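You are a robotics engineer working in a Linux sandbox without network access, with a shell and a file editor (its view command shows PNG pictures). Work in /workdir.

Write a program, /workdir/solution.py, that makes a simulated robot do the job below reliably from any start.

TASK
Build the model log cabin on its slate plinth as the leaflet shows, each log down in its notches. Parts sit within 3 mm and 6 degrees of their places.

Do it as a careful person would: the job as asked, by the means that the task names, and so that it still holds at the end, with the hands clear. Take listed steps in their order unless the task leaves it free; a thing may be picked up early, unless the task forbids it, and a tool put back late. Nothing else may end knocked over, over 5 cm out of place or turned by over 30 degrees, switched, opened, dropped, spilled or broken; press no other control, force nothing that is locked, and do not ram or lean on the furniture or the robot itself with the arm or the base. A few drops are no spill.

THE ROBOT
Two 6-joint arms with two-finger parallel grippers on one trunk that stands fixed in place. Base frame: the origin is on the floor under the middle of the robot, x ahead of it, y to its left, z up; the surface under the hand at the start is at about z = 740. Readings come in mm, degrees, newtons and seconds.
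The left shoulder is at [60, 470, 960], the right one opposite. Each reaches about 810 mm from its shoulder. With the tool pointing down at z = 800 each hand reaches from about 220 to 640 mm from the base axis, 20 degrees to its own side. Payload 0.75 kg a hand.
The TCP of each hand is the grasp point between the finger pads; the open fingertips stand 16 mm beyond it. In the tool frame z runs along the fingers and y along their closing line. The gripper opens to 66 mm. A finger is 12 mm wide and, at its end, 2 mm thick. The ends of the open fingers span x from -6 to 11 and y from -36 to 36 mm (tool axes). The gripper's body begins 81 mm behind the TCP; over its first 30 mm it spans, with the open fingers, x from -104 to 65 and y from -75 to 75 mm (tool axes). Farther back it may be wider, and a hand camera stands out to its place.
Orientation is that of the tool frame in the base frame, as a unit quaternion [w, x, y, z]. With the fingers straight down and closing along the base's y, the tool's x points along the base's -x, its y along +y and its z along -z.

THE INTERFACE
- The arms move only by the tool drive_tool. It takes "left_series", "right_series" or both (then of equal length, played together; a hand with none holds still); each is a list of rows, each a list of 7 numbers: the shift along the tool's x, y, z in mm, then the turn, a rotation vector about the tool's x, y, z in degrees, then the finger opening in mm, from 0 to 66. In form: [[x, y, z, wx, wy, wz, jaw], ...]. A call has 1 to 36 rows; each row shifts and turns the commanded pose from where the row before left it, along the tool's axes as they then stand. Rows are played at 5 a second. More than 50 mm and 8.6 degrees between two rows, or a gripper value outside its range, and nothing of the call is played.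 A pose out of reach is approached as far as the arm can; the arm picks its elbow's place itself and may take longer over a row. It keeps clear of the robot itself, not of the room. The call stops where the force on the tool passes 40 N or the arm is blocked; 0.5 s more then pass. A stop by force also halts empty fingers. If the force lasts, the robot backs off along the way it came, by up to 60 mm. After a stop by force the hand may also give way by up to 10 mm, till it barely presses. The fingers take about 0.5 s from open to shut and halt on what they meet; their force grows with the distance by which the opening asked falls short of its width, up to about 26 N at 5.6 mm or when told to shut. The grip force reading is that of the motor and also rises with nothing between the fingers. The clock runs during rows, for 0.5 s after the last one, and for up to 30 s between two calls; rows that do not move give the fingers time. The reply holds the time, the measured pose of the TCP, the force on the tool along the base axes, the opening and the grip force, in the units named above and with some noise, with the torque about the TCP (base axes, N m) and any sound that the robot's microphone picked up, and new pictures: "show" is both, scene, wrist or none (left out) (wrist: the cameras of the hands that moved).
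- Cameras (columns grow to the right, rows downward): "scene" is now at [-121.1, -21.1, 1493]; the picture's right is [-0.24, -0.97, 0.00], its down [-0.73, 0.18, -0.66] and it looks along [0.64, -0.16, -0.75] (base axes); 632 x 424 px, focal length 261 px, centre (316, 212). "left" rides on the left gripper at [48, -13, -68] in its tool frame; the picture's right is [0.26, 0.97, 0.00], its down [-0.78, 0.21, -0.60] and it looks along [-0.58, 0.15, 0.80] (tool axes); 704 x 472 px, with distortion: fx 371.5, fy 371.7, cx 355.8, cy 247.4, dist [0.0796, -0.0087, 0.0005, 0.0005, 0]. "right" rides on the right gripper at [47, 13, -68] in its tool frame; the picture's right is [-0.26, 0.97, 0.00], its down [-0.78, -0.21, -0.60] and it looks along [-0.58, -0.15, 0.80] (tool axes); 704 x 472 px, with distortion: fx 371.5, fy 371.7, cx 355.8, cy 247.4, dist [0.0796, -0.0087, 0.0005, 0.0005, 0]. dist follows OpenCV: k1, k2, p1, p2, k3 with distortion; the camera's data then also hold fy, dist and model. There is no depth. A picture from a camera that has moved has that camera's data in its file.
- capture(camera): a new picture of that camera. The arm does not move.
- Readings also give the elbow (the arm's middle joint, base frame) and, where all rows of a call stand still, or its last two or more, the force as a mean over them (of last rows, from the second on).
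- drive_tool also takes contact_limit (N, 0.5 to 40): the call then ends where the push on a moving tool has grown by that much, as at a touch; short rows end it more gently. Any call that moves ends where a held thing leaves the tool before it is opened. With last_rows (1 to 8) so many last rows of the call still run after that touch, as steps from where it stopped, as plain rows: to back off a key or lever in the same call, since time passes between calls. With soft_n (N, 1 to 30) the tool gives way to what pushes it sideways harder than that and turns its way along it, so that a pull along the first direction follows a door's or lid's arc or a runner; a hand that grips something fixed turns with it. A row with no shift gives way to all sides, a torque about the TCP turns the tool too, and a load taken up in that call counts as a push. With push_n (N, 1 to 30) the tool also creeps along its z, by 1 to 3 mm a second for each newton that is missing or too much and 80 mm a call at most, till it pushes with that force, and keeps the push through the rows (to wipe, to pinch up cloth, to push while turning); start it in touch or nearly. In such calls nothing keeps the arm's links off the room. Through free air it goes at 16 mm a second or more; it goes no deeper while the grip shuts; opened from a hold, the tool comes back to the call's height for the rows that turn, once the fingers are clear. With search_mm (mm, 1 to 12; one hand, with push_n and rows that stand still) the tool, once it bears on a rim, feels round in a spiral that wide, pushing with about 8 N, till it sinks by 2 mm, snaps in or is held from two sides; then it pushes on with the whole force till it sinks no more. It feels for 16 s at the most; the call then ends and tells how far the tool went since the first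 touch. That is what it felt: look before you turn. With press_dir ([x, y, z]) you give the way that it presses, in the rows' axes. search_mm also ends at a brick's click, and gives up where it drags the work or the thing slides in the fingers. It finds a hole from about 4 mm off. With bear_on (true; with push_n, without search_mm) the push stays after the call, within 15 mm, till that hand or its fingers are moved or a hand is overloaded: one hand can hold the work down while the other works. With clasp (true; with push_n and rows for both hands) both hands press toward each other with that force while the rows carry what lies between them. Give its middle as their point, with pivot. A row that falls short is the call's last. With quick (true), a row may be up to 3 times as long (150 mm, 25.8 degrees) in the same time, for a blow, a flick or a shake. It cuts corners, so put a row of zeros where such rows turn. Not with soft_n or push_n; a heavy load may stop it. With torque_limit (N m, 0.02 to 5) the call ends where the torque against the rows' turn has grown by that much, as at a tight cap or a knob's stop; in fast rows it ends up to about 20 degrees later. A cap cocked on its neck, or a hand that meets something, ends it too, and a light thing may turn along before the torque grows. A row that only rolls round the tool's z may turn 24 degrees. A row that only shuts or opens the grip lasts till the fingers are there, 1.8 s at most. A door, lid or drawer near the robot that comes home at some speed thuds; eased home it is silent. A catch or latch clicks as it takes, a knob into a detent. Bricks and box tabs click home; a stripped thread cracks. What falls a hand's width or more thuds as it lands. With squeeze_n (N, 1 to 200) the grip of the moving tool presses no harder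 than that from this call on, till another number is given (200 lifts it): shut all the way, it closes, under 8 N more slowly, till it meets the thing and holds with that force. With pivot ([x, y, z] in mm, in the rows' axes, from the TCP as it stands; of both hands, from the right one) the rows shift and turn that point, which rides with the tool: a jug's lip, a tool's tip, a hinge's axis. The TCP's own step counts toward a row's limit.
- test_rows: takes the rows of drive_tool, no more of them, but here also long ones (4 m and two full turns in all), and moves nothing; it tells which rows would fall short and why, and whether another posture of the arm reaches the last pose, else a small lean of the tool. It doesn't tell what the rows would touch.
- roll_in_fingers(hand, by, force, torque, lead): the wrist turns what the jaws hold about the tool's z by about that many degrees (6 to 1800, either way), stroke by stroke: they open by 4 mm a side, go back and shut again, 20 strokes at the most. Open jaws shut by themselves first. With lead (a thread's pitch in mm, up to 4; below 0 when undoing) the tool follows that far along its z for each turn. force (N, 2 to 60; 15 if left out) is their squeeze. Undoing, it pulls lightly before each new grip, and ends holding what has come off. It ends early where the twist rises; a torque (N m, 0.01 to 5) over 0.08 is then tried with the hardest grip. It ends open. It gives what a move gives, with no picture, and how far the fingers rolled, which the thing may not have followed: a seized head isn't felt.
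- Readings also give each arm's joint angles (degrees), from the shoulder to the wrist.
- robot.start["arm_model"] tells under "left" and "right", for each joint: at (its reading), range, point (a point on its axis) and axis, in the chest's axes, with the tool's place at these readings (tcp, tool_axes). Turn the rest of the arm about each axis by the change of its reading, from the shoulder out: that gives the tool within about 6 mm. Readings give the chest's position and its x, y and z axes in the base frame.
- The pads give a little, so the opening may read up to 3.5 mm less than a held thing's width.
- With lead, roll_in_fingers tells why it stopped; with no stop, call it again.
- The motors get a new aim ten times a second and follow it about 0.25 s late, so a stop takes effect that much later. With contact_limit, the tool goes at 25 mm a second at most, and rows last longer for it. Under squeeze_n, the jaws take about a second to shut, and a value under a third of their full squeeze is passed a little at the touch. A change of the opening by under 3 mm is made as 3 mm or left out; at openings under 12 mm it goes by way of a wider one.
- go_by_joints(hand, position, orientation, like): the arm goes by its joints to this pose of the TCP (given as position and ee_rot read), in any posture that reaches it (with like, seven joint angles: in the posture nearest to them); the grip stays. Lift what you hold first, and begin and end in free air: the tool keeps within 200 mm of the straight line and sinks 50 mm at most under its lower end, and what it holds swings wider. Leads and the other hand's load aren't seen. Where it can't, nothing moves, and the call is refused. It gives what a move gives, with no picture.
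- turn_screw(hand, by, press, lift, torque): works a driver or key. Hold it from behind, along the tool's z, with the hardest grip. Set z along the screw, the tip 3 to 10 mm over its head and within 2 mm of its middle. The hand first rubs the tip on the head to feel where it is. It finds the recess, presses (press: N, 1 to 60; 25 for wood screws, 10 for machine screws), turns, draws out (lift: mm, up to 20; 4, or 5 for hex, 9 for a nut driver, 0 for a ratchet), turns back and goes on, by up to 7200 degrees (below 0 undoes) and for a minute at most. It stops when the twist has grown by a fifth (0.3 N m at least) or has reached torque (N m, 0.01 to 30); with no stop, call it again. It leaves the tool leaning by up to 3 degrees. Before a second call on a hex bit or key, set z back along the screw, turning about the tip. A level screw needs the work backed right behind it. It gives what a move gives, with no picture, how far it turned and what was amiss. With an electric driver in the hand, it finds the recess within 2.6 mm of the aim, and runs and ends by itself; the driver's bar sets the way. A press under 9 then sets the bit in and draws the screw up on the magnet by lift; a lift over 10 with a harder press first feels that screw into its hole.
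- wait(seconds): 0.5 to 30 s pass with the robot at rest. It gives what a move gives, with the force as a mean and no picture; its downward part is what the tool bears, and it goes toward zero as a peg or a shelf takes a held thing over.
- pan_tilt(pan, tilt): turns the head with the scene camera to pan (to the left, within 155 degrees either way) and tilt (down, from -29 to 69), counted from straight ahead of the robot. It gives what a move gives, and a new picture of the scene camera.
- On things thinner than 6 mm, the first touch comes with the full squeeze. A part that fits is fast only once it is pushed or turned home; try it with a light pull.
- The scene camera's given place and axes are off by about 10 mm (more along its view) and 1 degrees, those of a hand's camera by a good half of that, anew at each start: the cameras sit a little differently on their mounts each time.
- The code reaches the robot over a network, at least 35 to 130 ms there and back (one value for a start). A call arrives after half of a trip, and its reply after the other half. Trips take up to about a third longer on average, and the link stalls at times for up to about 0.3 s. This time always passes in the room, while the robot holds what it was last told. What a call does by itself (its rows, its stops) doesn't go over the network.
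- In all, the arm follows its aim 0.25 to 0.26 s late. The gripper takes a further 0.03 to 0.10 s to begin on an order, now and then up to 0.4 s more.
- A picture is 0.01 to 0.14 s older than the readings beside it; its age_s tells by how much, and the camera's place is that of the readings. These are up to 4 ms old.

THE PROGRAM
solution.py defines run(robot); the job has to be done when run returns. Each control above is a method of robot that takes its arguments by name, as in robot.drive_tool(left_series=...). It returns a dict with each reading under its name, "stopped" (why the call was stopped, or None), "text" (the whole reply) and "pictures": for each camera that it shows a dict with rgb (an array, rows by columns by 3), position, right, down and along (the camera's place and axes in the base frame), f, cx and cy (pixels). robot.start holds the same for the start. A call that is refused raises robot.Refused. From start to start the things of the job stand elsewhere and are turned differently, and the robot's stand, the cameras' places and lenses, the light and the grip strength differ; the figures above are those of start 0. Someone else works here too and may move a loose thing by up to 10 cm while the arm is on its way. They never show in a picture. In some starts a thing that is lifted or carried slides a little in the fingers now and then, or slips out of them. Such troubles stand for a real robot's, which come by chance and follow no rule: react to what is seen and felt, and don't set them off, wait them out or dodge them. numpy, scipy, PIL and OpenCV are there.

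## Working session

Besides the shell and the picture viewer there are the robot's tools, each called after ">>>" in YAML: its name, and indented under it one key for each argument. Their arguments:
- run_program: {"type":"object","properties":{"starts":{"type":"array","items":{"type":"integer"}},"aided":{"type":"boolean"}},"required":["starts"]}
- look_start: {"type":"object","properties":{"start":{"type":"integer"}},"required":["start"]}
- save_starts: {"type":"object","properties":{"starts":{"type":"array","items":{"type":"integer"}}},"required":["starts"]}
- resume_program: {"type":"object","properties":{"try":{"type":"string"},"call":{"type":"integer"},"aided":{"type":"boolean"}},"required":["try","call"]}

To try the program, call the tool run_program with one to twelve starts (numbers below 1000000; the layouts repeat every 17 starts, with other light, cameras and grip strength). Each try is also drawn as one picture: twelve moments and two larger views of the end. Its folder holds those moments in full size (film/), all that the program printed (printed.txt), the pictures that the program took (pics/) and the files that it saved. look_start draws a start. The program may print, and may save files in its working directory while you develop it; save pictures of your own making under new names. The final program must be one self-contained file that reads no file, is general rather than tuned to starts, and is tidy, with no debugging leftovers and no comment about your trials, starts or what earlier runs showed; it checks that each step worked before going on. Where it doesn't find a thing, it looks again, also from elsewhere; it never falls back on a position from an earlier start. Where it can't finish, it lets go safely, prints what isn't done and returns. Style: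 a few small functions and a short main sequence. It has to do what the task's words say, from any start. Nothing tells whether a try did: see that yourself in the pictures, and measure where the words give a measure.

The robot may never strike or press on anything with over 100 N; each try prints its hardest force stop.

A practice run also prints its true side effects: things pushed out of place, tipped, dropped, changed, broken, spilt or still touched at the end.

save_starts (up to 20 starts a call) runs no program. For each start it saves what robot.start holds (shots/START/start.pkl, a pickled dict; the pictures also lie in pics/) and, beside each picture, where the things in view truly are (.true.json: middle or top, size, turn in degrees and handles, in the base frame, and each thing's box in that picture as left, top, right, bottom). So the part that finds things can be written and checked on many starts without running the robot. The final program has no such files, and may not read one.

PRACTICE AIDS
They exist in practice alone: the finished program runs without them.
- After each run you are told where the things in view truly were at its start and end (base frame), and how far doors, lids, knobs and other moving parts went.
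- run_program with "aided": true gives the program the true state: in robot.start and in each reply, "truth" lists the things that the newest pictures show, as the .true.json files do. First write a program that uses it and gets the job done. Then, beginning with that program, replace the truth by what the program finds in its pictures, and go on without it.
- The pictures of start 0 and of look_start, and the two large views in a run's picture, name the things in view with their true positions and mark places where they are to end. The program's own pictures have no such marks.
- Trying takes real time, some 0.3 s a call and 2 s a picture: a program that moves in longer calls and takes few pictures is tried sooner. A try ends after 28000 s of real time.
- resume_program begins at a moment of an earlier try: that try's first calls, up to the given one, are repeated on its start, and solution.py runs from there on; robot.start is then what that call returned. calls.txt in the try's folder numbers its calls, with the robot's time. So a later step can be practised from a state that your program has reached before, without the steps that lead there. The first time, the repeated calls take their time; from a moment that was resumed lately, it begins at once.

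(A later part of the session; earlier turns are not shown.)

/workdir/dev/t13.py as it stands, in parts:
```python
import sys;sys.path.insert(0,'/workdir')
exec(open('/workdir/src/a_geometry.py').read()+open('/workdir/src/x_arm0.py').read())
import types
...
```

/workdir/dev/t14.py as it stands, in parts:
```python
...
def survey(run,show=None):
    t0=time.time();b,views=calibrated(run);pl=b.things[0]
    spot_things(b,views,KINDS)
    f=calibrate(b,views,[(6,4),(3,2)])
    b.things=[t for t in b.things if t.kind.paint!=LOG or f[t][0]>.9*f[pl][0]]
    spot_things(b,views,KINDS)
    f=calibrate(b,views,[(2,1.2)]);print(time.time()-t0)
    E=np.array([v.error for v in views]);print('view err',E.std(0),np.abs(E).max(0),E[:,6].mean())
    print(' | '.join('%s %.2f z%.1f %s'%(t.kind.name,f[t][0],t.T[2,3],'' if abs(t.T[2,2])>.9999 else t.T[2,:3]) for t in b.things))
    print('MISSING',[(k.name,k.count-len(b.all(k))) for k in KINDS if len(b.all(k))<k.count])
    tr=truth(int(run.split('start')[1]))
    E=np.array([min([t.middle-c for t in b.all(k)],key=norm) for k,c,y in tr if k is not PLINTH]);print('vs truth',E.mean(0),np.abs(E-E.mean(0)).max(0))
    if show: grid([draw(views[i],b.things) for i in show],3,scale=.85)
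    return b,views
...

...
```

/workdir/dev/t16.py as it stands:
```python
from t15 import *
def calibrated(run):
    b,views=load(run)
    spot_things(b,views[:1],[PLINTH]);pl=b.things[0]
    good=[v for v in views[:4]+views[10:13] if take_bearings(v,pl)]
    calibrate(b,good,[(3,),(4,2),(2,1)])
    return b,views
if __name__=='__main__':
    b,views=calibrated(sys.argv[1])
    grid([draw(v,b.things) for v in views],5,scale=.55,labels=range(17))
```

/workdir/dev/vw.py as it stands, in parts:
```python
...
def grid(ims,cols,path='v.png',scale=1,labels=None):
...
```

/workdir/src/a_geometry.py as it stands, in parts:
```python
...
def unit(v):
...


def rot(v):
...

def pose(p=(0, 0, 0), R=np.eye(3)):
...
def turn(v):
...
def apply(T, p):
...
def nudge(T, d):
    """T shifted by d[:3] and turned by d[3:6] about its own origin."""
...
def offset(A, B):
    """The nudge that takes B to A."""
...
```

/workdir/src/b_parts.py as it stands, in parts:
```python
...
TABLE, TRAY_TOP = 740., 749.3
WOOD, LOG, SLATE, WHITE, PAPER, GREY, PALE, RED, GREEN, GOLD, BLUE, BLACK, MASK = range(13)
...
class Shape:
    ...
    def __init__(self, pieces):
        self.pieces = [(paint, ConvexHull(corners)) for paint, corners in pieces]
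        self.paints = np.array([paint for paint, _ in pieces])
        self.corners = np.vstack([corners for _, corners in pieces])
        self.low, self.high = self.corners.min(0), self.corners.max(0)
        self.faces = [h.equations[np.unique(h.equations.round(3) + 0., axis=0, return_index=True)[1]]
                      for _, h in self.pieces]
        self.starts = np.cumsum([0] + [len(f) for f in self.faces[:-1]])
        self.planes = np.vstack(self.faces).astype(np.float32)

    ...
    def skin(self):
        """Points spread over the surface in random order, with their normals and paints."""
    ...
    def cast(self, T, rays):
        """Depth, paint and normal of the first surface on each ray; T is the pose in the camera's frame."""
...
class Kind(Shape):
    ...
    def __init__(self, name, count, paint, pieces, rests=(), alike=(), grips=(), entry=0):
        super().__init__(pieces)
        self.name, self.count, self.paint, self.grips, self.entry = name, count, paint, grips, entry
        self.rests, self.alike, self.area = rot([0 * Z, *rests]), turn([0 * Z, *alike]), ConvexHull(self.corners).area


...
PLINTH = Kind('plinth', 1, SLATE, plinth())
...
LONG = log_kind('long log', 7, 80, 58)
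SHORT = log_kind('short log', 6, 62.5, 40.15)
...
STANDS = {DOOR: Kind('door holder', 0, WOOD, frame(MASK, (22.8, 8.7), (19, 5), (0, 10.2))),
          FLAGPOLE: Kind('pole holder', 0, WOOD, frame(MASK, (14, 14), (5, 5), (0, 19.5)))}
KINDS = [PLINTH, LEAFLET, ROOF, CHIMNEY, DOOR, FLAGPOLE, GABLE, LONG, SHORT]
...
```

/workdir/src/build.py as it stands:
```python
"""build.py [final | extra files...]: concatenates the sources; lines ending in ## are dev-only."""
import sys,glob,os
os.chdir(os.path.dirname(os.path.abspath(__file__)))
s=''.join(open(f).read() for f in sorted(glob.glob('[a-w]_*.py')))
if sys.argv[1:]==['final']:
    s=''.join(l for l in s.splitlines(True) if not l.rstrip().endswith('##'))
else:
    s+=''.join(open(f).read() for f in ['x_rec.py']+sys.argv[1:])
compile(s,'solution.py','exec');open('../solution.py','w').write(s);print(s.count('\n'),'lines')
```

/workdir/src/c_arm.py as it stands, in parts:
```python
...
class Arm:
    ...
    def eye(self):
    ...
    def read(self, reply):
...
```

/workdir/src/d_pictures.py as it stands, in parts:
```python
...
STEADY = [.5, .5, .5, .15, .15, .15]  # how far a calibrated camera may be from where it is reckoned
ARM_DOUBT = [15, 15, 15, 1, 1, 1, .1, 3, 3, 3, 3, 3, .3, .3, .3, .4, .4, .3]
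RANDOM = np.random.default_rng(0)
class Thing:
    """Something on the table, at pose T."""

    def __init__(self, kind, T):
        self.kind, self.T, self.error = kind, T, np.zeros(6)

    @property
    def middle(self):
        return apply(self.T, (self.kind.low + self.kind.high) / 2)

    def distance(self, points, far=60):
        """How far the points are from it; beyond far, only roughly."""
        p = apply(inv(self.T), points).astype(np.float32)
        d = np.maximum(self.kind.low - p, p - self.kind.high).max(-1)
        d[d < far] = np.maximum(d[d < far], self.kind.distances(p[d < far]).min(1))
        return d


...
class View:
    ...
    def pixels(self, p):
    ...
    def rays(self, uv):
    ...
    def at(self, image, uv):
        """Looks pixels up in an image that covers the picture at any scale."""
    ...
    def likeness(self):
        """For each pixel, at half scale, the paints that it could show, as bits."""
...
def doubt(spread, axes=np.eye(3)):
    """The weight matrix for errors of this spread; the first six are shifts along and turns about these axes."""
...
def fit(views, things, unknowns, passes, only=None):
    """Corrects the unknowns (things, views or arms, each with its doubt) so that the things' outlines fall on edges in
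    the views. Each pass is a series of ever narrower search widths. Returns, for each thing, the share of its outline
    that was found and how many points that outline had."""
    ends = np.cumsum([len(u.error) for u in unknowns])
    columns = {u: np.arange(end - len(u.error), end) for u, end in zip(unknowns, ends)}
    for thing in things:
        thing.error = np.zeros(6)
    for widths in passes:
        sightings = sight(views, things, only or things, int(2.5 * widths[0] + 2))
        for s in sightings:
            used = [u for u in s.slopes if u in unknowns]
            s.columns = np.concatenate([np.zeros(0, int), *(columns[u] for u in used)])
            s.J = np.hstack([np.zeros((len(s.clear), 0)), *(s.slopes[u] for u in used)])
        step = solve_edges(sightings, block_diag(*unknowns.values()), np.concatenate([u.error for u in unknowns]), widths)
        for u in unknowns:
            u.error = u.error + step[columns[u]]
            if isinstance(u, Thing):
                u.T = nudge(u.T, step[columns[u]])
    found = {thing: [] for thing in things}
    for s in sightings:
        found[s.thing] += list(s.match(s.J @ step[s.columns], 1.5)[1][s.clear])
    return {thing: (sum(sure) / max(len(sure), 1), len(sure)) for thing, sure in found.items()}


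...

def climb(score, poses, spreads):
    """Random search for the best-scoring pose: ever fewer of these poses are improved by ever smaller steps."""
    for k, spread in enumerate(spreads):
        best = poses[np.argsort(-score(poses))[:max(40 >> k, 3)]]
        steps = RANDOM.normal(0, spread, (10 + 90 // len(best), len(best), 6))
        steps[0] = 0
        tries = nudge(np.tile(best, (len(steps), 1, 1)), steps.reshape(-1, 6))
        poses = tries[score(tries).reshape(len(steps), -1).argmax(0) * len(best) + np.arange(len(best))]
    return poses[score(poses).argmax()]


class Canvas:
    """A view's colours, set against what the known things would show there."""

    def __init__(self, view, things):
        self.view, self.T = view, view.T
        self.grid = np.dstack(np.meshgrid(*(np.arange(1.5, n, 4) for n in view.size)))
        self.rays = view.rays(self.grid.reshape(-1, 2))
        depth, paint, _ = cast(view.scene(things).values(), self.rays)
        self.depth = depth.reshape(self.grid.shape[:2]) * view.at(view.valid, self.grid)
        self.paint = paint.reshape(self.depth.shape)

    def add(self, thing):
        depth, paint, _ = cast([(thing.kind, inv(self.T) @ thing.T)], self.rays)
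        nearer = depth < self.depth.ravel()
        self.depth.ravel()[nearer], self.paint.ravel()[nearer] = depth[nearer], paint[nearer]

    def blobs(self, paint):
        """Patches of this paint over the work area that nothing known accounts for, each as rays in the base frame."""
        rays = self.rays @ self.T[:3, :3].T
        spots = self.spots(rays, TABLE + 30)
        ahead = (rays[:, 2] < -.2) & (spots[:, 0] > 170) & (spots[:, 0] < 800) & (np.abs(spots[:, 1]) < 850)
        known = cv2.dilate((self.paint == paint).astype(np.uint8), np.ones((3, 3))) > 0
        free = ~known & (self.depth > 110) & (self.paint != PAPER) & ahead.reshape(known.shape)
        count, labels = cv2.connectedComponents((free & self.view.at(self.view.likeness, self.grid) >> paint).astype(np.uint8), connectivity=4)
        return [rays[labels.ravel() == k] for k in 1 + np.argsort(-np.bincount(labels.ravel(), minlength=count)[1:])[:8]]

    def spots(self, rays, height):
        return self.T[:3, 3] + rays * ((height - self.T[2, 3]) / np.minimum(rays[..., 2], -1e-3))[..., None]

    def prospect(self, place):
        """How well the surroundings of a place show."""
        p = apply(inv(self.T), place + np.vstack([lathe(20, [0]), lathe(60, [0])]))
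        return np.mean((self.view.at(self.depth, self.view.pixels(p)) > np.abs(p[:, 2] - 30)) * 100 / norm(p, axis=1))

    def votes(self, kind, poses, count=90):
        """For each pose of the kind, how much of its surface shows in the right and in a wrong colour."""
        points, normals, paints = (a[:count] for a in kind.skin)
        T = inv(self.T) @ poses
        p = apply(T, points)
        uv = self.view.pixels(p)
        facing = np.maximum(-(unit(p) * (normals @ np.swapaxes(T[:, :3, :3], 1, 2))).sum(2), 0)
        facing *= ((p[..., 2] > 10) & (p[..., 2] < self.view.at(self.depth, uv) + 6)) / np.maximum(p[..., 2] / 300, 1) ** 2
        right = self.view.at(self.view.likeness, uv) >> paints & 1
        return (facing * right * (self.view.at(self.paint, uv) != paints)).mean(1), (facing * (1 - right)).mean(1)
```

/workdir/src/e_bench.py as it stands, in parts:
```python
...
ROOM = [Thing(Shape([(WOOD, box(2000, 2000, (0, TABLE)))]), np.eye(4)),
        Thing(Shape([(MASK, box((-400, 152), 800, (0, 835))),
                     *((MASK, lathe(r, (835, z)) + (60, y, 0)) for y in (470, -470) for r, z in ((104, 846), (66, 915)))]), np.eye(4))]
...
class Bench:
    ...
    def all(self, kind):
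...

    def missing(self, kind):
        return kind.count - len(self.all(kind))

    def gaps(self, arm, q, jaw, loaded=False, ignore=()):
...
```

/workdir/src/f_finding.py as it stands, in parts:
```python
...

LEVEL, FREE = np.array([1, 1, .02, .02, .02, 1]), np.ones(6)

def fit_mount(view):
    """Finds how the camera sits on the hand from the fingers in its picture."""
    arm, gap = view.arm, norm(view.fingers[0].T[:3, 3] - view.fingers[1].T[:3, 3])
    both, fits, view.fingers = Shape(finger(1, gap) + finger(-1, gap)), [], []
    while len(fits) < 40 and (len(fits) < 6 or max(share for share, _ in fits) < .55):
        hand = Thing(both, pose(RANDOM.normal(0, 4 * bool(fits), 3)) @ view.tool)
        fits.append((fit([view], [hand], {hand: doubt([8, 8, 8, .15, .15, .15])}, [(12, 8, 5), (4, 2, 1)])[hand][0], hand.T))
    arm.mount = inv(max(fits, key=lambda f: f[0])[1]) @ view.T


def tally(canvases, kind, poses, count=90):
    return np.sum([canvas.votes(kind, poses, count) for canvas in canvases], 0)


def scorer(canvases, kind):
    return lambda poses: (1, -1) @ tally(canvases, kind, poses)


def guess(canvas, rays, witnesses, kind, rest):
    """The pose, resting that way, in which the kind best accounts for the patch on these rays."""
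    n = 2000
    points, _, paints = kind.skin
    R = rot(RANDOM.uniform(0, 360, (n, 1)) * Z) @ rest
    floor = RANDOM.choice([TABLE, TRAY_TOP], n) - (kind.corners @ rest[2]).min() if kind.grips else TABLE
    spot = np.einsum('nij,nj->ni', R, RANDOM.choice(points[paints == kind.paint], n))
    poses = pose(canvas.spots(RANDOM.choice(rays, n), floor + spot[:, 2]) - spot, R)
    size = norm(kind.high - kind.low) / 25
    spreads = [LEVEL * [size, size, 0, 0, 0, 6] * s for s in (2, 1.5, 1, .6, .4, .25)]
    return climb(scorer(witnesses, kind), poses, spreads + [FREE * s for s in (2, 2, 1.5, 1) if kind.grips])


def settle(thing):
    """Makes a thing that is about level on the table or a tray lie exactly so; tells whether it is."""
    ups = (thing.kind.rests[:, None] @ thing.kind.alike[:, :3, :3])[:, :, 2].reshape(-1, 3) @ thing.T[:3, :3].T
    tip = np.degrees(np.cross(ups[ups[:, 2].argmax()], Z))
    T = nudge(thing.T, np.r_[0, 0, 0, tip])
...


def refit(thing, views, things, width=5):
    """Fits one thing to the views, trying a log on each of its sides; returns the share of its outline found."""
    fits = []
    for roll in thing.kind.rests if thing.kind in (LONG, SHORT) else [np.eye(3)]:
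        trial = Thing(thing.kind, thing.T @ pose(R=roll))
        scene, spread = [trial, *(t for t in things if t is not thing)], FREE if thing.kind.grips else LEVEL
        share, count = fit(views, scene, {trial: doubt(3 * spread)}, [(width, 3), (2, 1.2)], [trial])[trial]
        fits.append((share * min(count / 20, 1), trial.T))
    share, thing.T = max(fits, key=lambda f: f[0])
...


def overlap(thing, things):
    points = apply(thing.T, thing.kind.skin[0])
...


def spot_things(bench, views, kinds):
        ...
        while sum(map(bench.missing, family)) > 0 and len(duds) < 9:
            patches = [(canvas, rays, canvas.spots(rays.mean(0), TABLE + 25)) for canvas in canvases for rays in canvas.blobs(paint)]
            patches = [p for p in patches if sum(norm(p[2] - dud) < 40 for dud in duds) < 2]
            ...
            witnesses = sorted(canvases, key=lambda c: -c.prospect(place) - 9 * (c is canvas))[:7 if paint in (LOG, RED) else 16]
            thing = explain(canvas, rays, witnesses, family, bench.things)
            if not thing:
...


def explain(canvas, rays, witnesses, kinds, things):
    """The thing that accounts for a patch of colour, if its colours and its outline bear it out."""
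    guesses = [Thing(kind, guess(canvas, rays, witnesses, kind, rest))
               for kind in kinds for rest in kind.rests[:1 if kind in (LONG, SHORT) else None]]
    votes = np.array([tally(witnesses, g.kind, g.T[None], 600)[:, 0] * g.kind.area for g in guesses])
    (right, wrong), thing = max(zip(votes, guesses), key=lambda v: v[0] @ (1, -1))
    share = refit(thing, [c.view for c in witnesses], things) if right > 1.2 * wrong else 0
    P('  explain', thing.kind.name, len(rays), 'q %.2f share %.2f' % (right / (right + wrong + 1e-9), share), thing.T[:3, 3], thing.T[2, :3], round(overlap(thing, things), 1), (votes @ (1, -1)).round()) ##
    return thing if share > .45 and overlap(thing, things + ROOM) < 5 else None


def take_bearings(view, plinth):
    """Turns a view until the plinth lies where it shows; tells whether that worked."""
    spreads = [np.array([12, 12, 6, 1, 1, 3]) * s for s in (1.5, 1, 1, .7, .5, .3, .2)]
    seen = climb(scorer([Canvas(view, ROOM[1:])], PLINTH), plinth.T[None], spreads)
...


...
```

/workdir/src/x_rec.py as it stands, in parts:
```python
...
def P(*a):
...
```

```bash
cd /workdir/src; python - <<'EOF'
import re
s=open('d_pictures.py').read()
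a=s.index('def climb');b=s.index('class Canvas')
s=s[:a]+'''def climb(score, poses, spreads):
    """Random search for the best-scoring pose: ever fewer of these poses are improved by ever smaller steps."""
    for k, spread in enumerate(spreads):
        best = poses[np.argsort(-score(poses))[:max(40 >> k, 3)]]
        tries = np.tile(best, (10 + 90 // len(best), 1, 1))
        steps = RANDOM.normal(0, .85, (len(tries), 6)) ** 3 * spread
        steps[:, :3] = steps[:, :1] * tries[:, :3, 0] + steps[:, 1:2] * np.cross(Z, tries[:, :3, 0]) + steps[:, 2:3] * Z
        tries[len(best):] = nudge(tries, steps)[len(best):]
        poses = tries[score(tries).reshape(-1, len(best)).argmax(0) * len(best) + np.arange(len(best))]
    return poses[score(poses).argmax()]


'''+s[b:]
a=s.index('    def add(self, thing)');b=s.index('    def blobs')
s=s[:a]+'''    def cover(self, thing):
        """The cells in which a new thing would show, with its depth and paint there."""
        depth, paint, _ = cast([(thing.kind, inv(self.T) @ thing.T)], self.rays)
        nearer = depth < self.depth.ravel()
        return nearer.reshape(self.depth.shape), depth[nearer], paint[nearer]

    def add(self, thing):
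        cells, depth, paint = self.cover(thing)
        self.depth[cells], self.paint[cells] = depth, paint

    def gain(self, thing):
        """The number of cells that a new thing would account for, less those that speak against it."""
        cells, _, paint = self.cover(thing)
        return np.where(self.likeness[cells] >> paint & 1, self.paint[cells] != paint, -1).sum()

'''+s[b:]
s=s.replace('''        self.grid = np.dstack(np.meshgrid(*(np.arange(1.5, n, 4) for n in view.size)))
        self.rays = view.rays(self.grid.reshape(-1, 2))
        depth, paint, _ = cast(view.scene(things).values(), self.rays)
        self.depth = depth.reshape(self.grid.shape[:2]) * view.at(view.valid, self.grid)
        self.paint = paint.reshape(self.depth.shape)
''','''        grid = np.dstack(np.meshgrid(*(np.arange(.5, n, 4) for n in view.size)))
        self.rays, self.likeness = view.rays(grid.reshape(-1, 2)), view.at(view.likeness, grid)
        depth, paint, _ = cast(view.scene(things).values(), self.rays)
        self.depth, self.paint = depth.reshape(grid.shape[:2]) * view.at(view.valid, grid), paint.reshape(grid.shape[:2])
''').replace("(free & self.view.at(self.view.likeness, self.grid) >> paint)","(free & self.likeness >> paint)")
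a=s.index('    def votes(')
s=s[:a]+'''    def votes(self, kind, poses):
        """A quick stand-in for gain, for many poses of a kind at once."""
        points, normals, paints = (a[:120] for a in kind.skin)
        T = (inv(self.T) @ poses).astype(np.float32)
        p = apply(T, points)
        uv = self.view.pixels(p)
        facing = np.maximum(-(unit(p) * (normals @ np.swapaxes(T[:, :3, :3], 1, 2))).sum(2), 0)
        facing *= ((p[..., 2] > 10) & (p[..., 2] < self.view.at(self.depth, uv) + 6)) / np.maximum(p[..., 2] / 300, 1) ** 2
        right = self.view.at(self.view.likeness, uv) >> paints & 1
        return (facing * np.where(right, self.view.at(self.paint, uv) != paints, -1)).sum(1)
'''
open('d_pictures.py','w').write(s)
s=open('b_parts.py').read()
s=s.replace("self.rests, self.alike, self.area = rot([0 * Z, *rests]), turn([0 * Z, *alike]), ConvexHull(self.corners).area","self.rests, self.alike = rot([0 * Z, *rests]), turn([0 * Z, *alike])")
open('b_parts.py','w').write(s)
s=open('f_finding.py').read()
a=s.index("def tally");b=s.index("def guess")
s=s[:a]+'''def scorer(canvases, kind):
    return lambda poses: sum(canvas.votes(kind, poses) for canvas in canvases)


'''+s[b:]
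a=s.index("def refit");b=s.index("def overlap")
s=s[:a]+'''def refit(thing, views, things, width=5):
    """Fits one thing to the views; returns the share of its outline that was found."""
    scene, spread = [thing, *(t for t in things if t is not thing)], FREE if thing.kind.grips else LEVEL
    share, count = fit(views, scene, {thing: doubt(width * spread)}, [(width, 4), (3, 2), (1.2,)], [thing])[thing]
    return share * min(count / 20, 1)


'''+s[b:]
a=s.index("def explain");b=s.index("def take_bearings")
s=s[:a]+'''def explain(canvas, rays, witnesses, kinds, things):
    """The thing that accounts for a patch of colour, if its colours and its outline bear it out."""
    def gain(thing):
        return sum(c.gain(thing) for c in witnesses)
    guesses = [Thing(kind, guess(canvas, rays, witnesses, kind, rest))
               for kind in kinds for rest in kind.rests[:1 if kind in (LONG, SHORT) else None]]
    bar = .6 * max(1, *map(gain, guesses))
    shares = {g: refit(g, [c.view for c in witnesses], things, 3 + g.kind.size / 25) for g in guesses if gain(g) > bar}
    P('  explain', len(rays), *['| %s %d %.2f %s %s' % (g.kind.name, gain(g), shares[g], g.T[:3, 3].round(), g.T[2, :3]) for g in shares]) ##
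    sound = [g for g in shares if shares[g] > .45 and gain(g) > 0 and overlap(g, things + ROOM) < 5]
    return max(sound, key=lambda g: gain(g) * shares[g] ** 2, default=None)


'''+s[b:]
s=s.replace("    size = norm(kind.high - kind.low) / 25\n    spreads = [LEVEL * [size, size, 0, 0, 0, 6] * s for","    spreads = [LEVEL * [kind.size / 20, kind.size / 30, 0, 0, 0, 6] * s for")
open('f_finding.py','w').write(s)
s=open('b_parts.py').read()
s=s.replace("""self.corners.max(0)
""","""self.corners.max(0)
        self.size = norm(self.high - self.low)
""",1)
open('b_parts.py','w').write(s)
EOF
python build.py; cd ../dev
export OMP_NUM_THREADS=1 OPENBLAS_NUM_THREADS=1; for n in 3 6 8 10 11 13; do echo 009_start$n; done | xargs -P2 -I{} sh -c 'python t14.py {} > /tmp/{}.txt 2>&1'; tail -qn 2 /tmp/009_start*.txt; grep -v bearings /tmp/009_start10.txt
```

```text
949 lines
MISSING []
vs truth [  6.15 -14.52  -0.39] [2.04 1.52 0.49]
MISSING [('gable', 1)]
vs truth [ 7.58 -5.62 -0.34] [50.13  2.04  0.39]
MISSING [('long log', 1)]
vs truth [ 0.49 14.57 -0.3 ] [52.81  2.23  0.38]
MISSING []
vs truth [-3.89 12.6  -0.34] [2.79 1.85 0.4 ]
MISSING []
vs truth [ 4.93 -4.15 -0.32] [1.8  0.99 0.5 ]
MISSING [('long log', 2)]
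vs truth [ 4.45 -3.26 -0.36] [52.03  0.93  0.04]
  explain 2890 | plinth 3189 0.75 [ 481. -247.  740.] [ 0.02 -0.    1.  ]
  explain 1925 | leaflet 17167 0.74 [ 662. -195.  741.] [ 0.02 -0.01  1.  ]
  explain 223 | roof 3927 0.71 [ 570. -648.  747.] [ 0.02 -0.05  1.  ]
  explain 46 | chimney 577 0.73 [385.   6. 749.] [-0.    0.01  1.  ]
  explain 113 | door 462 0.54 [434. -42. 748.] [ 0.02 -0.06  1.  ]
  explain 12 | flagpole 113 0.61 [580. -37. 747.] [-0. -0.  1.]
  explain 505 | gable 1159 0.74 [ 382. -618.  754.] [ 0.01 -0.03  1.  ] | gable 690 0.44 [ 391. -619.  758.] [-0.01  1.    0.01] | long log 840 0.49 [ 383. -529.  765.] [ 0.05 -0.02  1.  ] | short log 881 0.64 [ 382. -618.  759.] [-0.01 -0.01  1.  ]
  explain 398 | gable 807 0.59 [436. 112. 746.] [-0.06 -0.02  1.  ] | long log 1151 0.78 [383. 129. 755.] [0.01 0.01 1.  ] | short log 897 0.72 [436. 113. 756.] [0.   0.02 1.  ]
  explain 309 | long log 1457 0.77 [492.  -3. 757.] [0.01 0.01 1.  ] | short log 1201 0.62 [486.  -4. 757.] [ 0. -0.  1.]
  explain 384 | long log 752 0.62 [ 384. -480.  762.] [-0.05 -0.    1.  ] | short log 926 0.70 [ 385. -464.  761.] [-0.04 -0.02  1.  ]
  explain 335 | gable 939 0.57 [438. 112. 748.] [-0.04 -0.28  0.96] | long log 1333 0.77 [435. 131. 755.] [-0.01 -0.01  1.  ] | short log 1094 0.72 [436. 114. 756.] [0.   0.03 1.  ]
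  explain 328 | long log 709 0.57 [ 592. -484.  762.] [-0.05 -0.12  0.99] | short log 823 0.72 [ 541. -466.  761.] [-0.02 -0.09  1.  ]
  explain 384 | gable 574 0.54 [ 325. -462.  742.] [ 0.08 -0.3   0.95] | gable 467 0.49 [ 341. -464.  759.] [0.   0.99 0.13] | long log 651 0.49 [ 332. -516.  764.] [ 0.02 -0.04  1.  ] | short log 763 0.77 [ 333. -464.  762.] [ 0.01 -0.04  1.  ]
  explain 328 | long log 714 0.57 [ 592. -484.  762.] [-0.04 -0.04  1.  ] | short log 833 0.71 [ 594. -466.  759.] [-0.01 -0.23  0.97]
  explain 325 | gable 867 0.53 [495. 136. 733.] [-0.02 -0.28  0.96] | long log 1207 0.77 [487. 132. 756.] [-0.02 -0.03  1.  ] | short log 951 0.62 [488. 125. 756.] [-0.05  0.08  0.99]
  explain 333 | gable 832 0.55 [532. 143. 745.] [-0.08 -0.37  0.93] | long log 1132 0.75 [528. 162. 755.] [-0.02  0.02  1.  ] | short log 932 0.70 [528. 144. 756.] [0.01 0.04 1.  ]
  explain 322 | long log 990 0.78 [592. 134. 754.] [-0.01  0.02  1.  ] | short log 805 0.73 [592. 117. 754.] [ 0.01 -0.01  1.  ]
  explain 261 | long log 751 0.76 [330. 128. 755.] [ 0.03 -0.03  1.  ] | short log 684 0.72 [331. 111. 755.] [ 0.04 -0.02  1.  ]
  explain 249 | gable 681 0.55 [ 490. -465.  751.] [-0.02 -0.2   0.98] | long log 715 0.51 [ 437. -480.  762.] [-0.05 -0.15  0.99] | short log 812 0.67 [ 489. -465.  761.] [ 0.03 -0.02  1.  ]
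  explain 231 | long log 832 0.50 [ 438. -480.  761.] [-0.05  0.03  1.  ] | short log 1054 0.64 [ 439. -464.  759.] [-0.03 -0.18  0.98]
  explain 195 | gable 567 0.62 [ 331. -618.  754.] [-0.01 -0.01  1.  ] | gable 313 0.44 [ 339. -618.  758.] [0.02 1.   0.02] | long log 327 0.43 [ 322. -635.  748.] [0.19 0.04 0.98] | short log 358 0.50 [ 329. -618.  758.] [-0.02  0.04  1.  ]
  explain 195 | gable 577 0.67 [ 331. -615.  749.] [-0.    0.01  1.  ] | gable 328 0.45 [ 340. -615.  756.] [0.01 1.   0.03] | long log 321 0.44 [ 322. -632.  750.] [0.14 0.06 0.99] | short log 368 0.50 [ 331. -615.  756.] [ 0.03 -0.04  1.  ]
34.542449951171875
view err [0.27 0.29 0.19 0.07 0.05 0.07 0.1 ] [0.57 0.72 0.39 0.16 0.14 0.19 0.31] -0.18900482072708646
plinth 0.80 z740.1  | leaflet 0.80 z744.7  | roof 0.76 z745.1 [-0.   -0.07  1.  ] | chimney 0.78 z749.3  | door 0.71 z749.3  | door holder 0.00 z748.2 [ 0.02 -0.06  1.  ] | flagpole 0.73 z749.3  | pole holder 0.00 z747.5  | gable 0.81 z749.3  | long log 0.79 z758.6  | long log 0.80 z758.6  | short log 0.81 z758.6  | long log 0.80 z758.7  | short log 0.80 z758.6  | short log 0.80 z758.6  | short log 0.79 z758.1 [ 0.   -0.03  1.  ] | long log 0.80 z758.7  | long log 0.78 z758.6  | long log 0.80 z758.6  | long log 0.79 z758.6  | short log 0.80 z758.6  | short log 0.82 z758.6  | gable 0.67 z749.3 
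MISSING []
vs truth [  6.15 -14.52  -0.39] [2.04 1.52 0.49]
```

```bash
cd /workdir/src; sed -i 's/np.array(\[1, 1, .02, .02, .02, 1\])/np.array([1, 1, 1e-4, 1e-4, 1e-4, 1])/' f_finding.py; python build.py; cd ../dev
export OMP_NUM_THREADS=1 OPENBLAS_NUM_THREADS=1; for n in 3 6 8 10 11 13; do echo 009_start$n; done | xargs -P2 -I{} sh -c 'python t14.py {} > /tmp/{}.txt 2>&1'; tail -qn 2 /tmp/009_start*.txt; grep -v bearings /tmp/009_start8.txt | tail -n +7; grep -v bearings /tmp/009_start11.txt | tail -n 12
```

```text
949 lines
MISSING []
vs truth [  5.96 -14.29  -0.35] [1.75 1.18 0.  ]
MISSING []
vs truth [ 4.01 -5.31 -0.31] [1.93 2.01 0.4 ]
MISSING [('long log', 2)]
vs truth [-3.12 17.39 -0.35] [56.33 42.63  0.  ]
MISSING []
vs truth [-4.07 12.41 -0.37] [2.59 1.56 0.28]
MISSING []
vs truth [ 4.68 -4.07 -0.23] [1.91 1.07 0.38]
MISSING []
vs truth [ 4.41 -3.49 -0.35] [1.31 1.43 0.  ]
  explain 484 | gable 1210 0.80 [ 315. -690.  752.] [-0.01  0.    1.  ] | gable 806 0.45 [ 325. -692.  760.] [-0.06  0.99  0.13] | long log 835 0.37 [ 323. -627.  761.] [-0.04 -0.03  1.  ]
  explain 489 | gable 1394 0.60 [317. -63. 752.] [-0.01 -0.27  0.96] | long log 1903 0.80 [300. -62. 758.] [ 0.   -0.03  1.  ] | short log 1636 0.74 [317. -62. 759.] [0.01 0.07 1.  ]
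  explain 414 | long log 828 0.56 [ 286. -560.  759.] [-0.02  0.02  1.  ] | short log 1079 0.78 [ 286. -542.  759.] [-0.02  0.02  1.  ]
  explain 322 | gable 710 0.56 [209.  44. 740.] [ 0.14 -0.35  0.93] | long log 1034 0.82 [372.  60. 759.] [0.   0.04 1.  ] | short log 808 0.75 [215.  44. 758.] [-0.   -0.03  1.  ]
  explain 391 | gable 845 0.49 [319.  50. 740.] [ 0.06 -0.02  1.  ] | long log 1133 0.81 [320.  60. 759.] [-0.    0.02  1.  ] | short log 1016 0.74 [424.  42. 760.] [-0.02  0.01  1.  ]
  explain 303 | gable 926 0.60 [429.  46. 744.] [-0.03 -0.28  0.96] | long log 1284 0.79 [424.  60. 759.] [-0.01 -0.01  1.  ] | short log 999 0.73 [424.  42. 760.] [-0.02  0.06  1.  ]
  explain 322 | gable 691 0.55 [211.  42. 744.] [ 0.14 -0.26  0.96] | long log 861 0.78 [215.  61. 757.] [ 0.   -0.01  1.  ] | short log 809 0.75 [215.  44. 758.] [-0.   -0.73  0.68]
  explain 277 | long log 838 0.79 [486. 129. 758.] [ 0.01 -0.03  1.  ] | short log 726 0.73 [489. 112. 759.] [-0.01 -0.04  1.  ]
  explain 316 | long log 646 0.55 [ 442. -560.  761.] [-0.02 -0.26  0.96] | short log 935 0.80 [ 442. -542.  760.] [0.01 0.01 1.  ]
  explain 221 | long log 772 0.61 [ 390. -559.  760.] [-0.01  0.01  1.  ] | short log 1034 0.80 [ 390. -542.  760.] [ 0.01 -0.01  1.  ]
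  explain 219 | gable 570 0.60 [265.  43. 748.] [ 0.07 -0.29  0.96] | long log 681 0.80 [267.  61. 759.] [-0.   -0.03  1.  ] | short log 659 0.79 [267.  43. 758.] [-0.   -0.04  1.  ]
  explain 253 | gable 867 0.59 [ 338. -542.  754.] [ 0.03 -0.04  1.  ] | long log 930 0.66 [ 338. -560.  760.] [-0.01  0.02  1.  ] | short log 1138 0.80 [ 338. -542.  760.] [-0.01  0.02  1.  ]
  explain 208 | gable 510 0.81 [ 234. -696.  752.] [-0.   -0.02  1.  ] | gable 464 0.67 [ 243. -697.  761.] [ 0.    1.   -0.07] | long log 307 0.42 [ 234. -714.  757.] [0.04 0.17 0.99] | short log 362 0.62 [ 234. -697.  759.] [0.03 0.19 0.98]
  explain 193 | long log 457 0.60 [ 250. -493.  759.] [-0.    0.39  0.92] | short log 610 0.79 [ 248. -475.  758.] [ 0. -0.  1.]
  explain 166 | long log 420 0.62 [ 495. -525.  758.] [0.04 0.04 1.  ] | short log 501 0.81 [ 494. -542.  759.] [-0.02 -0.01  1.  ]
31.459526777267456
view err [0.16 0.13 0.18 0.04 0.05 0.05 0.1 ] [0.26 0.28 0.43 0.12 0.11 0.11 0.33] -0.15886293446115846
plinth 0.78 z740.0  | leaflet 0.71 z740.0  | roof 0.74 z744.7 [-0.    0.07  1.  ] | chimney 0.78 z740.0  | door 0.73 z749.3  | door holder 0.00 z749.5 [ 0.01 -0.07  1.  ] | flagpole 0.70 z749.3  | pole holder 0.00 z749.4  | gable 0.81 z749.3  | long log 0.80 z758.7  | short log 0.81 z758.6  | long log 0.82 z758.7  | long log 0.82 z758.7  | long log 0.80 z758.7  | long log 0.79 z758.6  | long log 0.80 z758.6  | short log 0.82 z758.6  | short log 0.82 z758.6  | long log 0.80 z758.6  | short log 0.82 z758.6  | gable 0.80 z749.3  | short log 0.79 z758.7  | short log 0.81 z758.6 
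MISSING []
vs truth [ 4.41 -3.49 -0.35] [1.31 1.43 0.  ]
  explain 222 | long log 919 0.68 [ 337. -462.  758.] [-0. -0.  1.] | short log 1091 0.76 [ 337. -445.  758.] [-0.01  0.    1.  ]
  explain 213 | long log 749 0.61 [ 389. -462.  759.] [-0.  0.  1.] | short log 967 0.76 [ 389. -444.  759.] [-0.   -0.01  1.  ]
  explain 230 | gable 663 0.69 [ 285. -599.  749.] [-0.   -0.01  1.  ] | gable 420 0.45 [ 294. -599.  755.] [-0.01  0.99  0.11] | long log 415 0.43 [ 277. -616.  748.] [0.21 0.07 0.98] | short log 455 0.44 [ 282. -601.  756.] [0.14 0.06 0.99]
  explain 210 | long log 479 0.70 [ 494. -461.  757.] [ 0.01 -0.01  1.  ] | short log 607 0.78 [ 494. -443.  758.] [-0.   -0.03  1.  ]
  explain 188 | long log 398 0.71 [ 546. -461.  757.] [ 0.01 -0.01  1.  ] | short log 489 0.77 [ 546. -444.  758.] [ 0.   -0.69  0.72]
  explain 282 | long log 1318 0.79 [369. 166. 759.] [-0.  0.  1.] | short log 1041 0.71 [369. 148. 759.] [-0.01  0.03  1.  ]
  explain 230 | gable 664 0.69 [ 286. -599.  749.] [0. 0. 1.] | gable 417 0.44 [ 295. -599.  755.] [0.   0.99 0.11] | long log 417 0.44 [ 279. -616.  748.] [0.19 0.09 0.98] | short log 467 0.45 [ 283. -600.  757.] [0.11 0.13 0.99]
38.95048689842224
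view err [0.13 0.09 0.12 0.04 0.03 0.05 0.11] [0.36 0.13 0.32 0.09 0.06 0.1  0.4 ] -0.19206512143111193
plinth 0.80 z740.0  | leaflet 0.77 z740.0  | roof 0.74 z749.3  | chimney 0.76 z740.0  | door 0.73 z749.3  | door holder 0.00 z749.5  | flagpole 0.73 z749.3  | pole holder 0.00 z749.7  | long log 0.77 z758.6  | gable 0.78 z749.3  | long log 0.76 z749.8 [-0.    0.71  0.71] | short log 0.79 z758.6  | long log 0.79 z758.7  | long log 0.79 z758.6  | long log 0.79 z758.7  | short log 0.79 z758.6  | long log 0.78 z758.6  | short log 0.78 z758.6  | short log 0.79 z758.6  | short log 0.79 z758.6  | short log 0.77 z759.1 [-0.   -0.71  0.71] | long log 0.78 z758.7  | gable 0.69 z749.3 
MISSING []
vs truth [ 4.01 -5.31 -0.31] [1.93 2.01 0.4 ]
```

```bash
cd /workdir/src; python - <<'EOF'
s=open('f_finding.py').read()
a=s.index("def scorer");b=s.index("def settle")
s=s[:a]+'''def guess(eye, ray, witnesses, kind, rest):
    """The pose on this ray from the eye in which the kind, resting that way, best suits the witnesses' colours."""
    def score(poses):
        astray = (unit(apply(poses, points[:60]) - eye) @ unit(ray)).max(1) < .9993
        return sum(canvas.votes(kind, poses) for canvas in witnesses) - 1e3 * astray
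    n, points = 1200, kind.skin[0][kind.skin[2] == kind.paint]
    R = rot(RANDOM.uniform(0, 360, (n, 1)) * Z) @ rest
    floor = RANDOM.choice([TABLE, TRAY_TOP], n) - (kind.corners @ rest[2]).min() if kind.grips else TABLE
    spot = np.einsum('nij,nj->ni', R, RANDOM.choice(points, n))
    spreads = [LEVEL * [kind.size / 20, kind.size / 30, 0, 0, 0, 6] * s for s in (2, 1.5, 1, .6, .4, .25)]
    return climb(score, pose(meet(eye, ray, floor + spot[:, 2]) - spot, R), spreads + [FREE * s for s in (2, 2, 1) if kind.grips])


'''+s[b:]
s=s.replace("canvas.spots(rays.mean(0), TABLE + 25)","meet(canvas.eye, rays.mean(0), TABLE + 25)")
s=s.replace("explain(canvas, rays, witnesses, family","explain(canvas.eye, RANDOM.choice(rays), witnesses, family").replace("def explain(canvas, rays,","def explain(eye, ray,").replace("guess(canvas, rays, witnesses","guess(eye, ray, witnesses").replace("'  explain', len(rays), ","'  explain', ")
open('f_finding.py','w').write(s)
s=open('d_pictures.py').read()
a=s.index("    def spots(");b=s.index("    def prospect")
s=s[:a]+s[b:]
s=s.replace("self.spots(rays, TABLE + 30)","meet(self.eye, rays, TABLE + 30)").replace("self.view, self.T = view, view.T","self.view, self.T, self.eye = view, view.T, view.T[:3, 3]")
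open('d_pictures.py','w').write(s)
open('a_geometry.py','a').write('''

def meet(eye, rays, height):
    """Where rays from the eye come down to a height."""
    return eye + rays * ((height - eye[2]) / np.minimum(rays[..., 2], -1e-3))[..., None]
''')
EOF
python build.py; cd ../dev
export OMP_NUM_THREADS=1 OPENBLAS_NUM_THREADS=1; for n in 3 6 8 10 11 13; do echo 009_start$n; done | xargs -P2 -I{} sh -c 'python t14.py {} > /tmp/{}.txt 2>&1'; tail -qn 2 /tmp/009_start*.txt;  grep -v bearings /tmp/009_start13.txt | tail -n 22
```

```text
948 lines
                 ^^^^^^
NameError: name 'scorer' is not defined
                 ^^^^^^
NameError: name 'scorer' is not defined
                 ^^^^^^
NameError: name 'scorer' is not defined
                 ^^^^^^
NameError: name 'scorer' is not defined
                 ^^^^^^
NameError: name 'scorer' is not defined
                 ^^^^^^
NameError: name 'scorer' is not defined
  explain | plinth 3483 0.63 [ 407. -212.  740.] [-0.  0.  1.]
Traceback (most recent call last):
  File "/workdir/dev/t14.py", line 18, in <module>
    survey(sys.argv[1],eval(sys.argv[2]) if sys.argv[2:] else None)
    ~~~~~~^^^^^^^^^^^^^^^^^^^^^^^^^^^^^^^^^^^^^^^^^^^^^^^^^^^^^^^^^
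  File "/workdir/dev/t14.py", line 3, in survey
    t0=time.time();b,views=calibrated(run);pl=b.things[0]
                           ~~~~~~~~~~^^^^^
  File "/workdir/dev/t16.py", line 5, in calibrated
    seen = climb(scorer([Canvas(view, ROOM[1:])], PLINTH), plinth.T[None], spreads)
                 ^^^^^^
NameError: name 'scorer' is not defined
```

```bash
cd /workdir/src; python - <<'EOF'
s=open('f_finding.py').read()
a=s.index("def settle")
s=s[:a]+'''def settle(thing, within=2.5):
    """Makes a thing that is about level on the table or a tray lie exactly so; tells whether it is."""
    kind = thing.kind
    ups = (kind.rests[:, None] @ kind.alike[:, :3, :3])[:, :, 2].reshape(-1, 3) @ thing.T[:3, :3].T
    T = nudge(thing.T, np.r_[0, 0, 0, np.degrees(np.cross(ups[ups[:, 2].argmax()], Z))])
    above = apply(T, kind.corners)[:, 2].min() - np.array([TABLE, TRAY_TOP]) if kind.grips else T[2, 3:] - TABLE
    T[2, 3] -= above[np.abs(above).argmin()]
    level = apart(kind, T, thing.T) < within
    thing.T = T if level else thing.T
    return level


def apart(kind, A, B):
    """How far a corner of the kind moves at most between two poses."""
    return norm(apply(A, kind.corners) - apply(B, kind.corners), axis=-1).max(-1)


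def refit(thing, views, things, width=5):
    """Fits one thing to the views; returns the share of its outline that was found."""
    scene = [thing, *(t for t in things if t is not thing)]
    fit(views, scene, {thing: doubt(width * FREE)}, [(width, 4), (3, 2)], [thing])
    return fit(views, scene, {thing: doubt(3 * (LEVEL if settle(thing) else FREE))}, [(3, 1.2)], [thing])[thing]


def overlap(thing, things):
    points = apply(thing.T, thing.kind.skin[0])
    return -min(np.percentile(t.distance(points), 3) for t in things if t is not thing)


def missing(things, kinds):
    return sum(kind.count for kind in kinds) - sum(thing.kind in kinds for thing in things)


def spot_things(views, things, kinds):
    """The things of these kinds that the views show besides the known ones."""
    canvases, found = [Canvas(view, things + ROOM[1:]) for view in views], []
    for paint, family in itertools.groupby(kinds, lambda kind: kind.paint):
        family, duds = list(family), []
        while missing(things + found, family) > 0 and len(duds) < 9:
            patches = [(canvas, rays, meet(canvas.eye, rays.mean(0), TABLE + 25))
                       for canvas in canvases for rays in canvas.blobs(paint)]
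            patches = [p for p in patches if sum(norm(p[2] - dud) < 40 for dud in duds) < 2]
            if not patches:
                break
            canvas, rays, place = max(patches, key=lambda p: len(p[1]) * RANDOM.uniform(.6, 1))
            witnesses = sorted(canvases, key=lambda c: -c.prospect(place) - 9 * (c is canvas))[:7 if paint == LOG else 16]
            new = explain(canvas.eye, RANDOM.choice(rays), witnesses, family, things + found)
            new += [Thing(STANDS[t.kind], t.T) for t in new if t.kind in STANDS and t.T[2, 2] > .9]
            for thing, canvas in itertools.product(new, canvases):
                canvas.add(thing)
            found += new
            duds += [] if new else [place]
    return found


def explain(eye, ray, witnesses, kinds, things):
    """A list with the thing that lies on this ray, or with none if colours and outline bear none out."""
    def gain(thing):
        return sum(c.gain(thing) for c in witnesses)
    guesses = [Thing(kind, guess(eye, ray, witnesses, kind, rest))
               for kind in kinds for rest in kind.rests[:1 if kind in (LONG, SHORT) else None]]
    bar = .6 * max(1, *map(gain, guesses))
    shares = {g: refit(g, [c.view for c in witnesses], things, 3 + g.kind.size / 25) for g in guesses if gain(g) > bar}
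    P('  explain', *['| %s %d %.2f %s %s' % (g.kind.name, gain(g), shares[g], g.T[:3, 3].round(), g.T[2, :3]) for g in shares]) ##
    sound = [g for g in shares if shares[g] > .45 and gain(g) > 0 and overlap(g, things + ROOM * bool(g.kind.grips) + ROOM[1:]) < 5]
    return sorted(sound, key=lambda g: -gain(g) * shares[g] ** 2)[:1]


def take_bearings(bench, view):
    """Turns a view until the plinth lies where it shows; tells whether that worked."""
    for seen in spot_things([view], [], [PLINTH]):
        if not bench.things:
            bench.things.append(Thing(PLINTH, seen.T))
            settle(bench.plinth, np.inf)
        view.error[:6] = offset(bench.plinth.T @ inv(seen.T) @ view.T, view.T)
        P('bearings', view.arm.name, view.error) ##
        return norm(view.error[3:6]) < 15
    return False


def calibrate(bench, views, passes):
    """Fits the arms' errors and all things to these views together."""
    things = {t: doubt(5 * (LEVEL if settle(t, 2.5 if t.kind.grips else np.inf) else FREE)) for t in bench.things if t.kind.count}
    unknowns = things | {v: doubt(STEADY + [.4]) for v in views} | {arm: doubt(ARM_DOUBT) for arm in bench.arms}
    return fit(views, bench.things, unknowns, passes)
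'''
s=s.replace("[(12, 8, 5), (4, 2, 1)])[hand][0]","[(12, 8, 5), (4, 2, 1)])[hand]")
open('f_finding.py','w').write(s)
s=open('d_pictures.py').read()
s=s.replace("    return {thing: (sum(sure) / max(len(sure), 1), len(sure)) for thing, sure in found.items()}","    return {thing: sum(sure) / max(len(sure), 20) for thing, sure in found.items()}")
s=s.replace("""Returns, for each thing, the share of its outline
    that was found and how many points that outline had.\"\"\"""","""Returns the share of each outline found.\"\"\"""")
open('d_pictures.py','w').write(s)
s=open('e_bench.py').read()
s=s.replace('''    def missing(self, kind):
        return kind.count - len(self.all(kind))
''','''    @property
    def plinth(self):
        return self.all(PLINTH)[0]
''')
open('e_bench.py','w').write(s)
EOF
python build.py; cd ../dev
python - <<'EOF'
s=open('t16.py').read()
s=s.replace("    spot_things(b,views[:1],[PLINTH]);pl=b.things[0]\n","").replace("take_bearings(v,pl)","take_bearings(b,v)")
open('t16.py','w').write(s)
s=open('t14.py').read()
s=s.replace("spot_things(b,views,KINDS)","b.things+=spot_things(views,b.things,KINDS)").replace("f[t][0]","f[t]").replace("f[pl][0]","f[pl]")
open('t14.py','w').write(s)
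EOF
export OMP_NUM_THREADS=1 OPENBLAS_NUM_THREADS=1; for n in 3 6 8 10 11 13; do echo 009_start$n; done | xargs -P2 -I{} sh -c 'python t14.py {} > /tmp/{}.txt 2>&1'; tail -qn 2 /tmp/009_start*.txt;  cat /tmp/009_start13.txt | cut -c1-220
```

```text
959 lines
MISSING []
vs truth [  4.11 -13.29  -0.35] [0.74 0.81 0.  ]
MISSING [('gable', 1)]
vs truth [ 7.09 -5.64 -0.34] [49.8   1.96  0.43]
MISSING [('long log', 1)]
vs truth [ 0.24 13.4  -0.35] [53.06  2.33  0.  ]
MISSING []
vs truth [-3.71 12.93 -0.43] [1.98 1.37 1.28]
MISSING []
vs truth [ 4.56 -3.55 -0.29] [0.85 1.14 0.39]
MISSING []
vs truth [ 3.9  -3.28 -0.32] [1.36 1.57 0.41]
  explain | plinth 3596 0.75 [ 407. -212.  740.] [-0.07  0.    1.  ]
bearings right [ 2.5  22.24 -0.34 -4.08  0.46 -0.    0.  ]
  explain | plinth 3327 0.71 [ 430. -224.  749.] [-0.05  0.01  1.  ]
bearings right [-15.74  21.67   0.66  -2.51   0.9    1.18   0.  ]
  explain | plinth 2883 0.49 [ 415. -206.  741.] [ 0.06 -0.01  1.  ]
bearings right [-205.5    79.53   -0.59   -1.7    -5.25  179.47    0.  ]
  explain | plinth 3180 0.74 [ 405. -210.  737.] [-0.07  0.01  1.  ]
bearings right [ 7.01 19.05 -3.79 -4.01  0.86 -0.39  0.  ]
  explain | plinth 1767 0.82 [ 416. -219.  731.] [-0.05  0.04  1.  ]
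bearings left [17.26 23.2  -0.47 -2.51  2.52 -2.63  0.  ]
  explain | plinth 1677 0.81 [ 420. -226.  738.] [-0.04  0.05  1.  ]
bearings left [13.09 31.33  3.07 -1.99  3.12 -2.45  0.  ]
  explain | plinth 1772 0.82 [ 425. -225.  748.] [-0.04  0.06  1.  ]
bearings left [ 6.69 37.52  0.59 -2.23  3.42 -3.17  0.  ]
  explain | leaflet 18955 0.63 [ 536. -266.  745.] [ 0.   -0.01  1.  ]
  explain | roof 1792 0.68 [ 423. -599.  746.] [0.   0.07 1.  ]
  explain | chimney 539 0.66 [240. -24. 751.] [-0.    1.    0.05]
  explain | door 396 0.56 [305.  12. 749.] [0. 0. 1.]
  explain | flagpole -55 0.17 [ 544. -111.  758.] [ 0.28  0.95 -0.16]
  explain
  explain
  explain
  explain | flagpole 23 0.15 [ 541. -158.  747.] [ 0.22  0.97 -0.01]
  explain | flagpole 76 0.20 [ 540. -144.  759.] [-0.08  0.98 -0.2 ]
  explain
  explain | flagpole 96 0.59 [ 539. -345.  756.] [-0.02  0.99 -0.14]
  explain | gable 1299 0.77 [ 274. -577.  749.] [0. 0. 1.] | gable 876 0.43 [ 283. -577.  754.] [-0.01  0.97  0.22] | long log 976 0.42 [ 274. -505.  764.] [-0.08 -0.01  1.  ]
  explain | gable 461 0.58 [208. 174. 750.] [ 0.01 -0.25  0.97] | long log 696 0.76 [211. 192. 759.] [-0. -0.  1.] | short log 560 0.73 [210. 175. 759.] [-0. -0.  1.]
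  explain | gable 670 0.56 [261. 251. 749.] [-0.  0.  1.] | long log 1048 0.77 [264. 233. 759.] [0. 0. 1.] | short log 830 0.73 [267. 216. 759.] [-0.  0.  1.]
  explain | long log 907 0.73 [472. 183. 757.] [-0.01  0.05  1.  ] | short log 775 0.66 [469. 166. 761.] [-0.06  0.7   0.72]
  explain | long log 806 0.60 [ 224. -440.  759.] [-0. -0.  1.] | short log 878 0.73 [ 224. -422.  759.] [-0.  0.  1.]
  explain | gable 849 0.78 [ 222. -576.  749.] [0. 0. 1.] | gable 720 0.51 [ 231. -577.  759.] [-0.  1.  0.] | long log 527 0.38 [ 223. -594.  759.] [-0.   -0.09  1.  ] | short log 587 0.48 [ 222. -576.  757.] [ 0.02 -0.
  explain | gable 885 0.57 [314. 171. 753.] [-0.03  0.04  1.  ] | long log 1082 0.58 [313. 146. 759.] [ 0.01 -0.    1.  ] | short log 1088 0.73 [314. 171. 759.] [-0. -0.  1.]
  explain | gable 888 0.60 [ 380. -424.  755.] [-0.   -0.09  1.  ] | long log 836 0.55 [ 380. -442.  759.] [ 0. -0.  1.] | short log 1136 0.78 [ 380. -424.  759.] [-0.  0.  1.]
  explain | long log 1578 0.74 [380.  63. 759.] [-0.  0.  1.] | short log 1303 0.70 [363.  65. 759.] [-0. -0.  1.]
  explain | gable 676 0.57 [ 329. -424.  754.] [-0.01 -0.17  0.98] | long log 699 0.60 [ 328. -442.  759.] [ 0. -0.  1.] | short log 898 0.79 [ 328. -424.  759.] [0. 0. 1.]
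  explain | gable 902 0.57 [368. 169. 752.] [-0.01  0.17  0.99] | long log 1229 0.78 [367. 186. 759.] [0. 0. 1.] | short log 1106 0.74 [367. 169. 760.] [-0.03  0.02  1.  ]
  explain | long log 392 0.45 [ 483. -445.  762.] [-0.02 -0.23  0.97] | short log 528 0.59 [ 485. -426.  759.] [-0.  0.  1.]
  explain | long log 1121 0.76 [419. 185. 759.] [0. 0. 1.] | short log 1042 0.74 [419. 167. 760.] [-0.04  0.03  1.  ]
  explain | long log 612 0.58 [ 432. -443.  759.] [ 0.   -0.71  0.71] | short log 839 0.77 [ 433. -425.  759.] [ 0. -0.  1.]
  explain | long log 780 0.58 [ 276. -405.  759.] [0. 0. 1.] | short log 919 0.78 [ 276. -423.  759.] [ 0. -0.  1.]
39.66225028038025
view err [0.11 0.17 0.16 0.05 0.03 0.04 0.12] [0.27 0.29 0.36 0.1  0.08 0.08 0.42] -0.2216463315074043
plinth 0.76 z740.0  | leaflet 0.69 z740.0  | roof 0.70 z745.2 [-0.    0.07  1.  ] | chimney 0.70 z750.9 [0.   1.   0.05] | door 0.71 z749.3  | door holder 0.00 z749.3  | flagpole 0.60 z754.5 [-0.03  0.99 -0.12] | gable 0
MISSING [('long log', 1)]
vs truth [ 0.24 13.4  -0.35] [53.06  2.33  0.  ]
```

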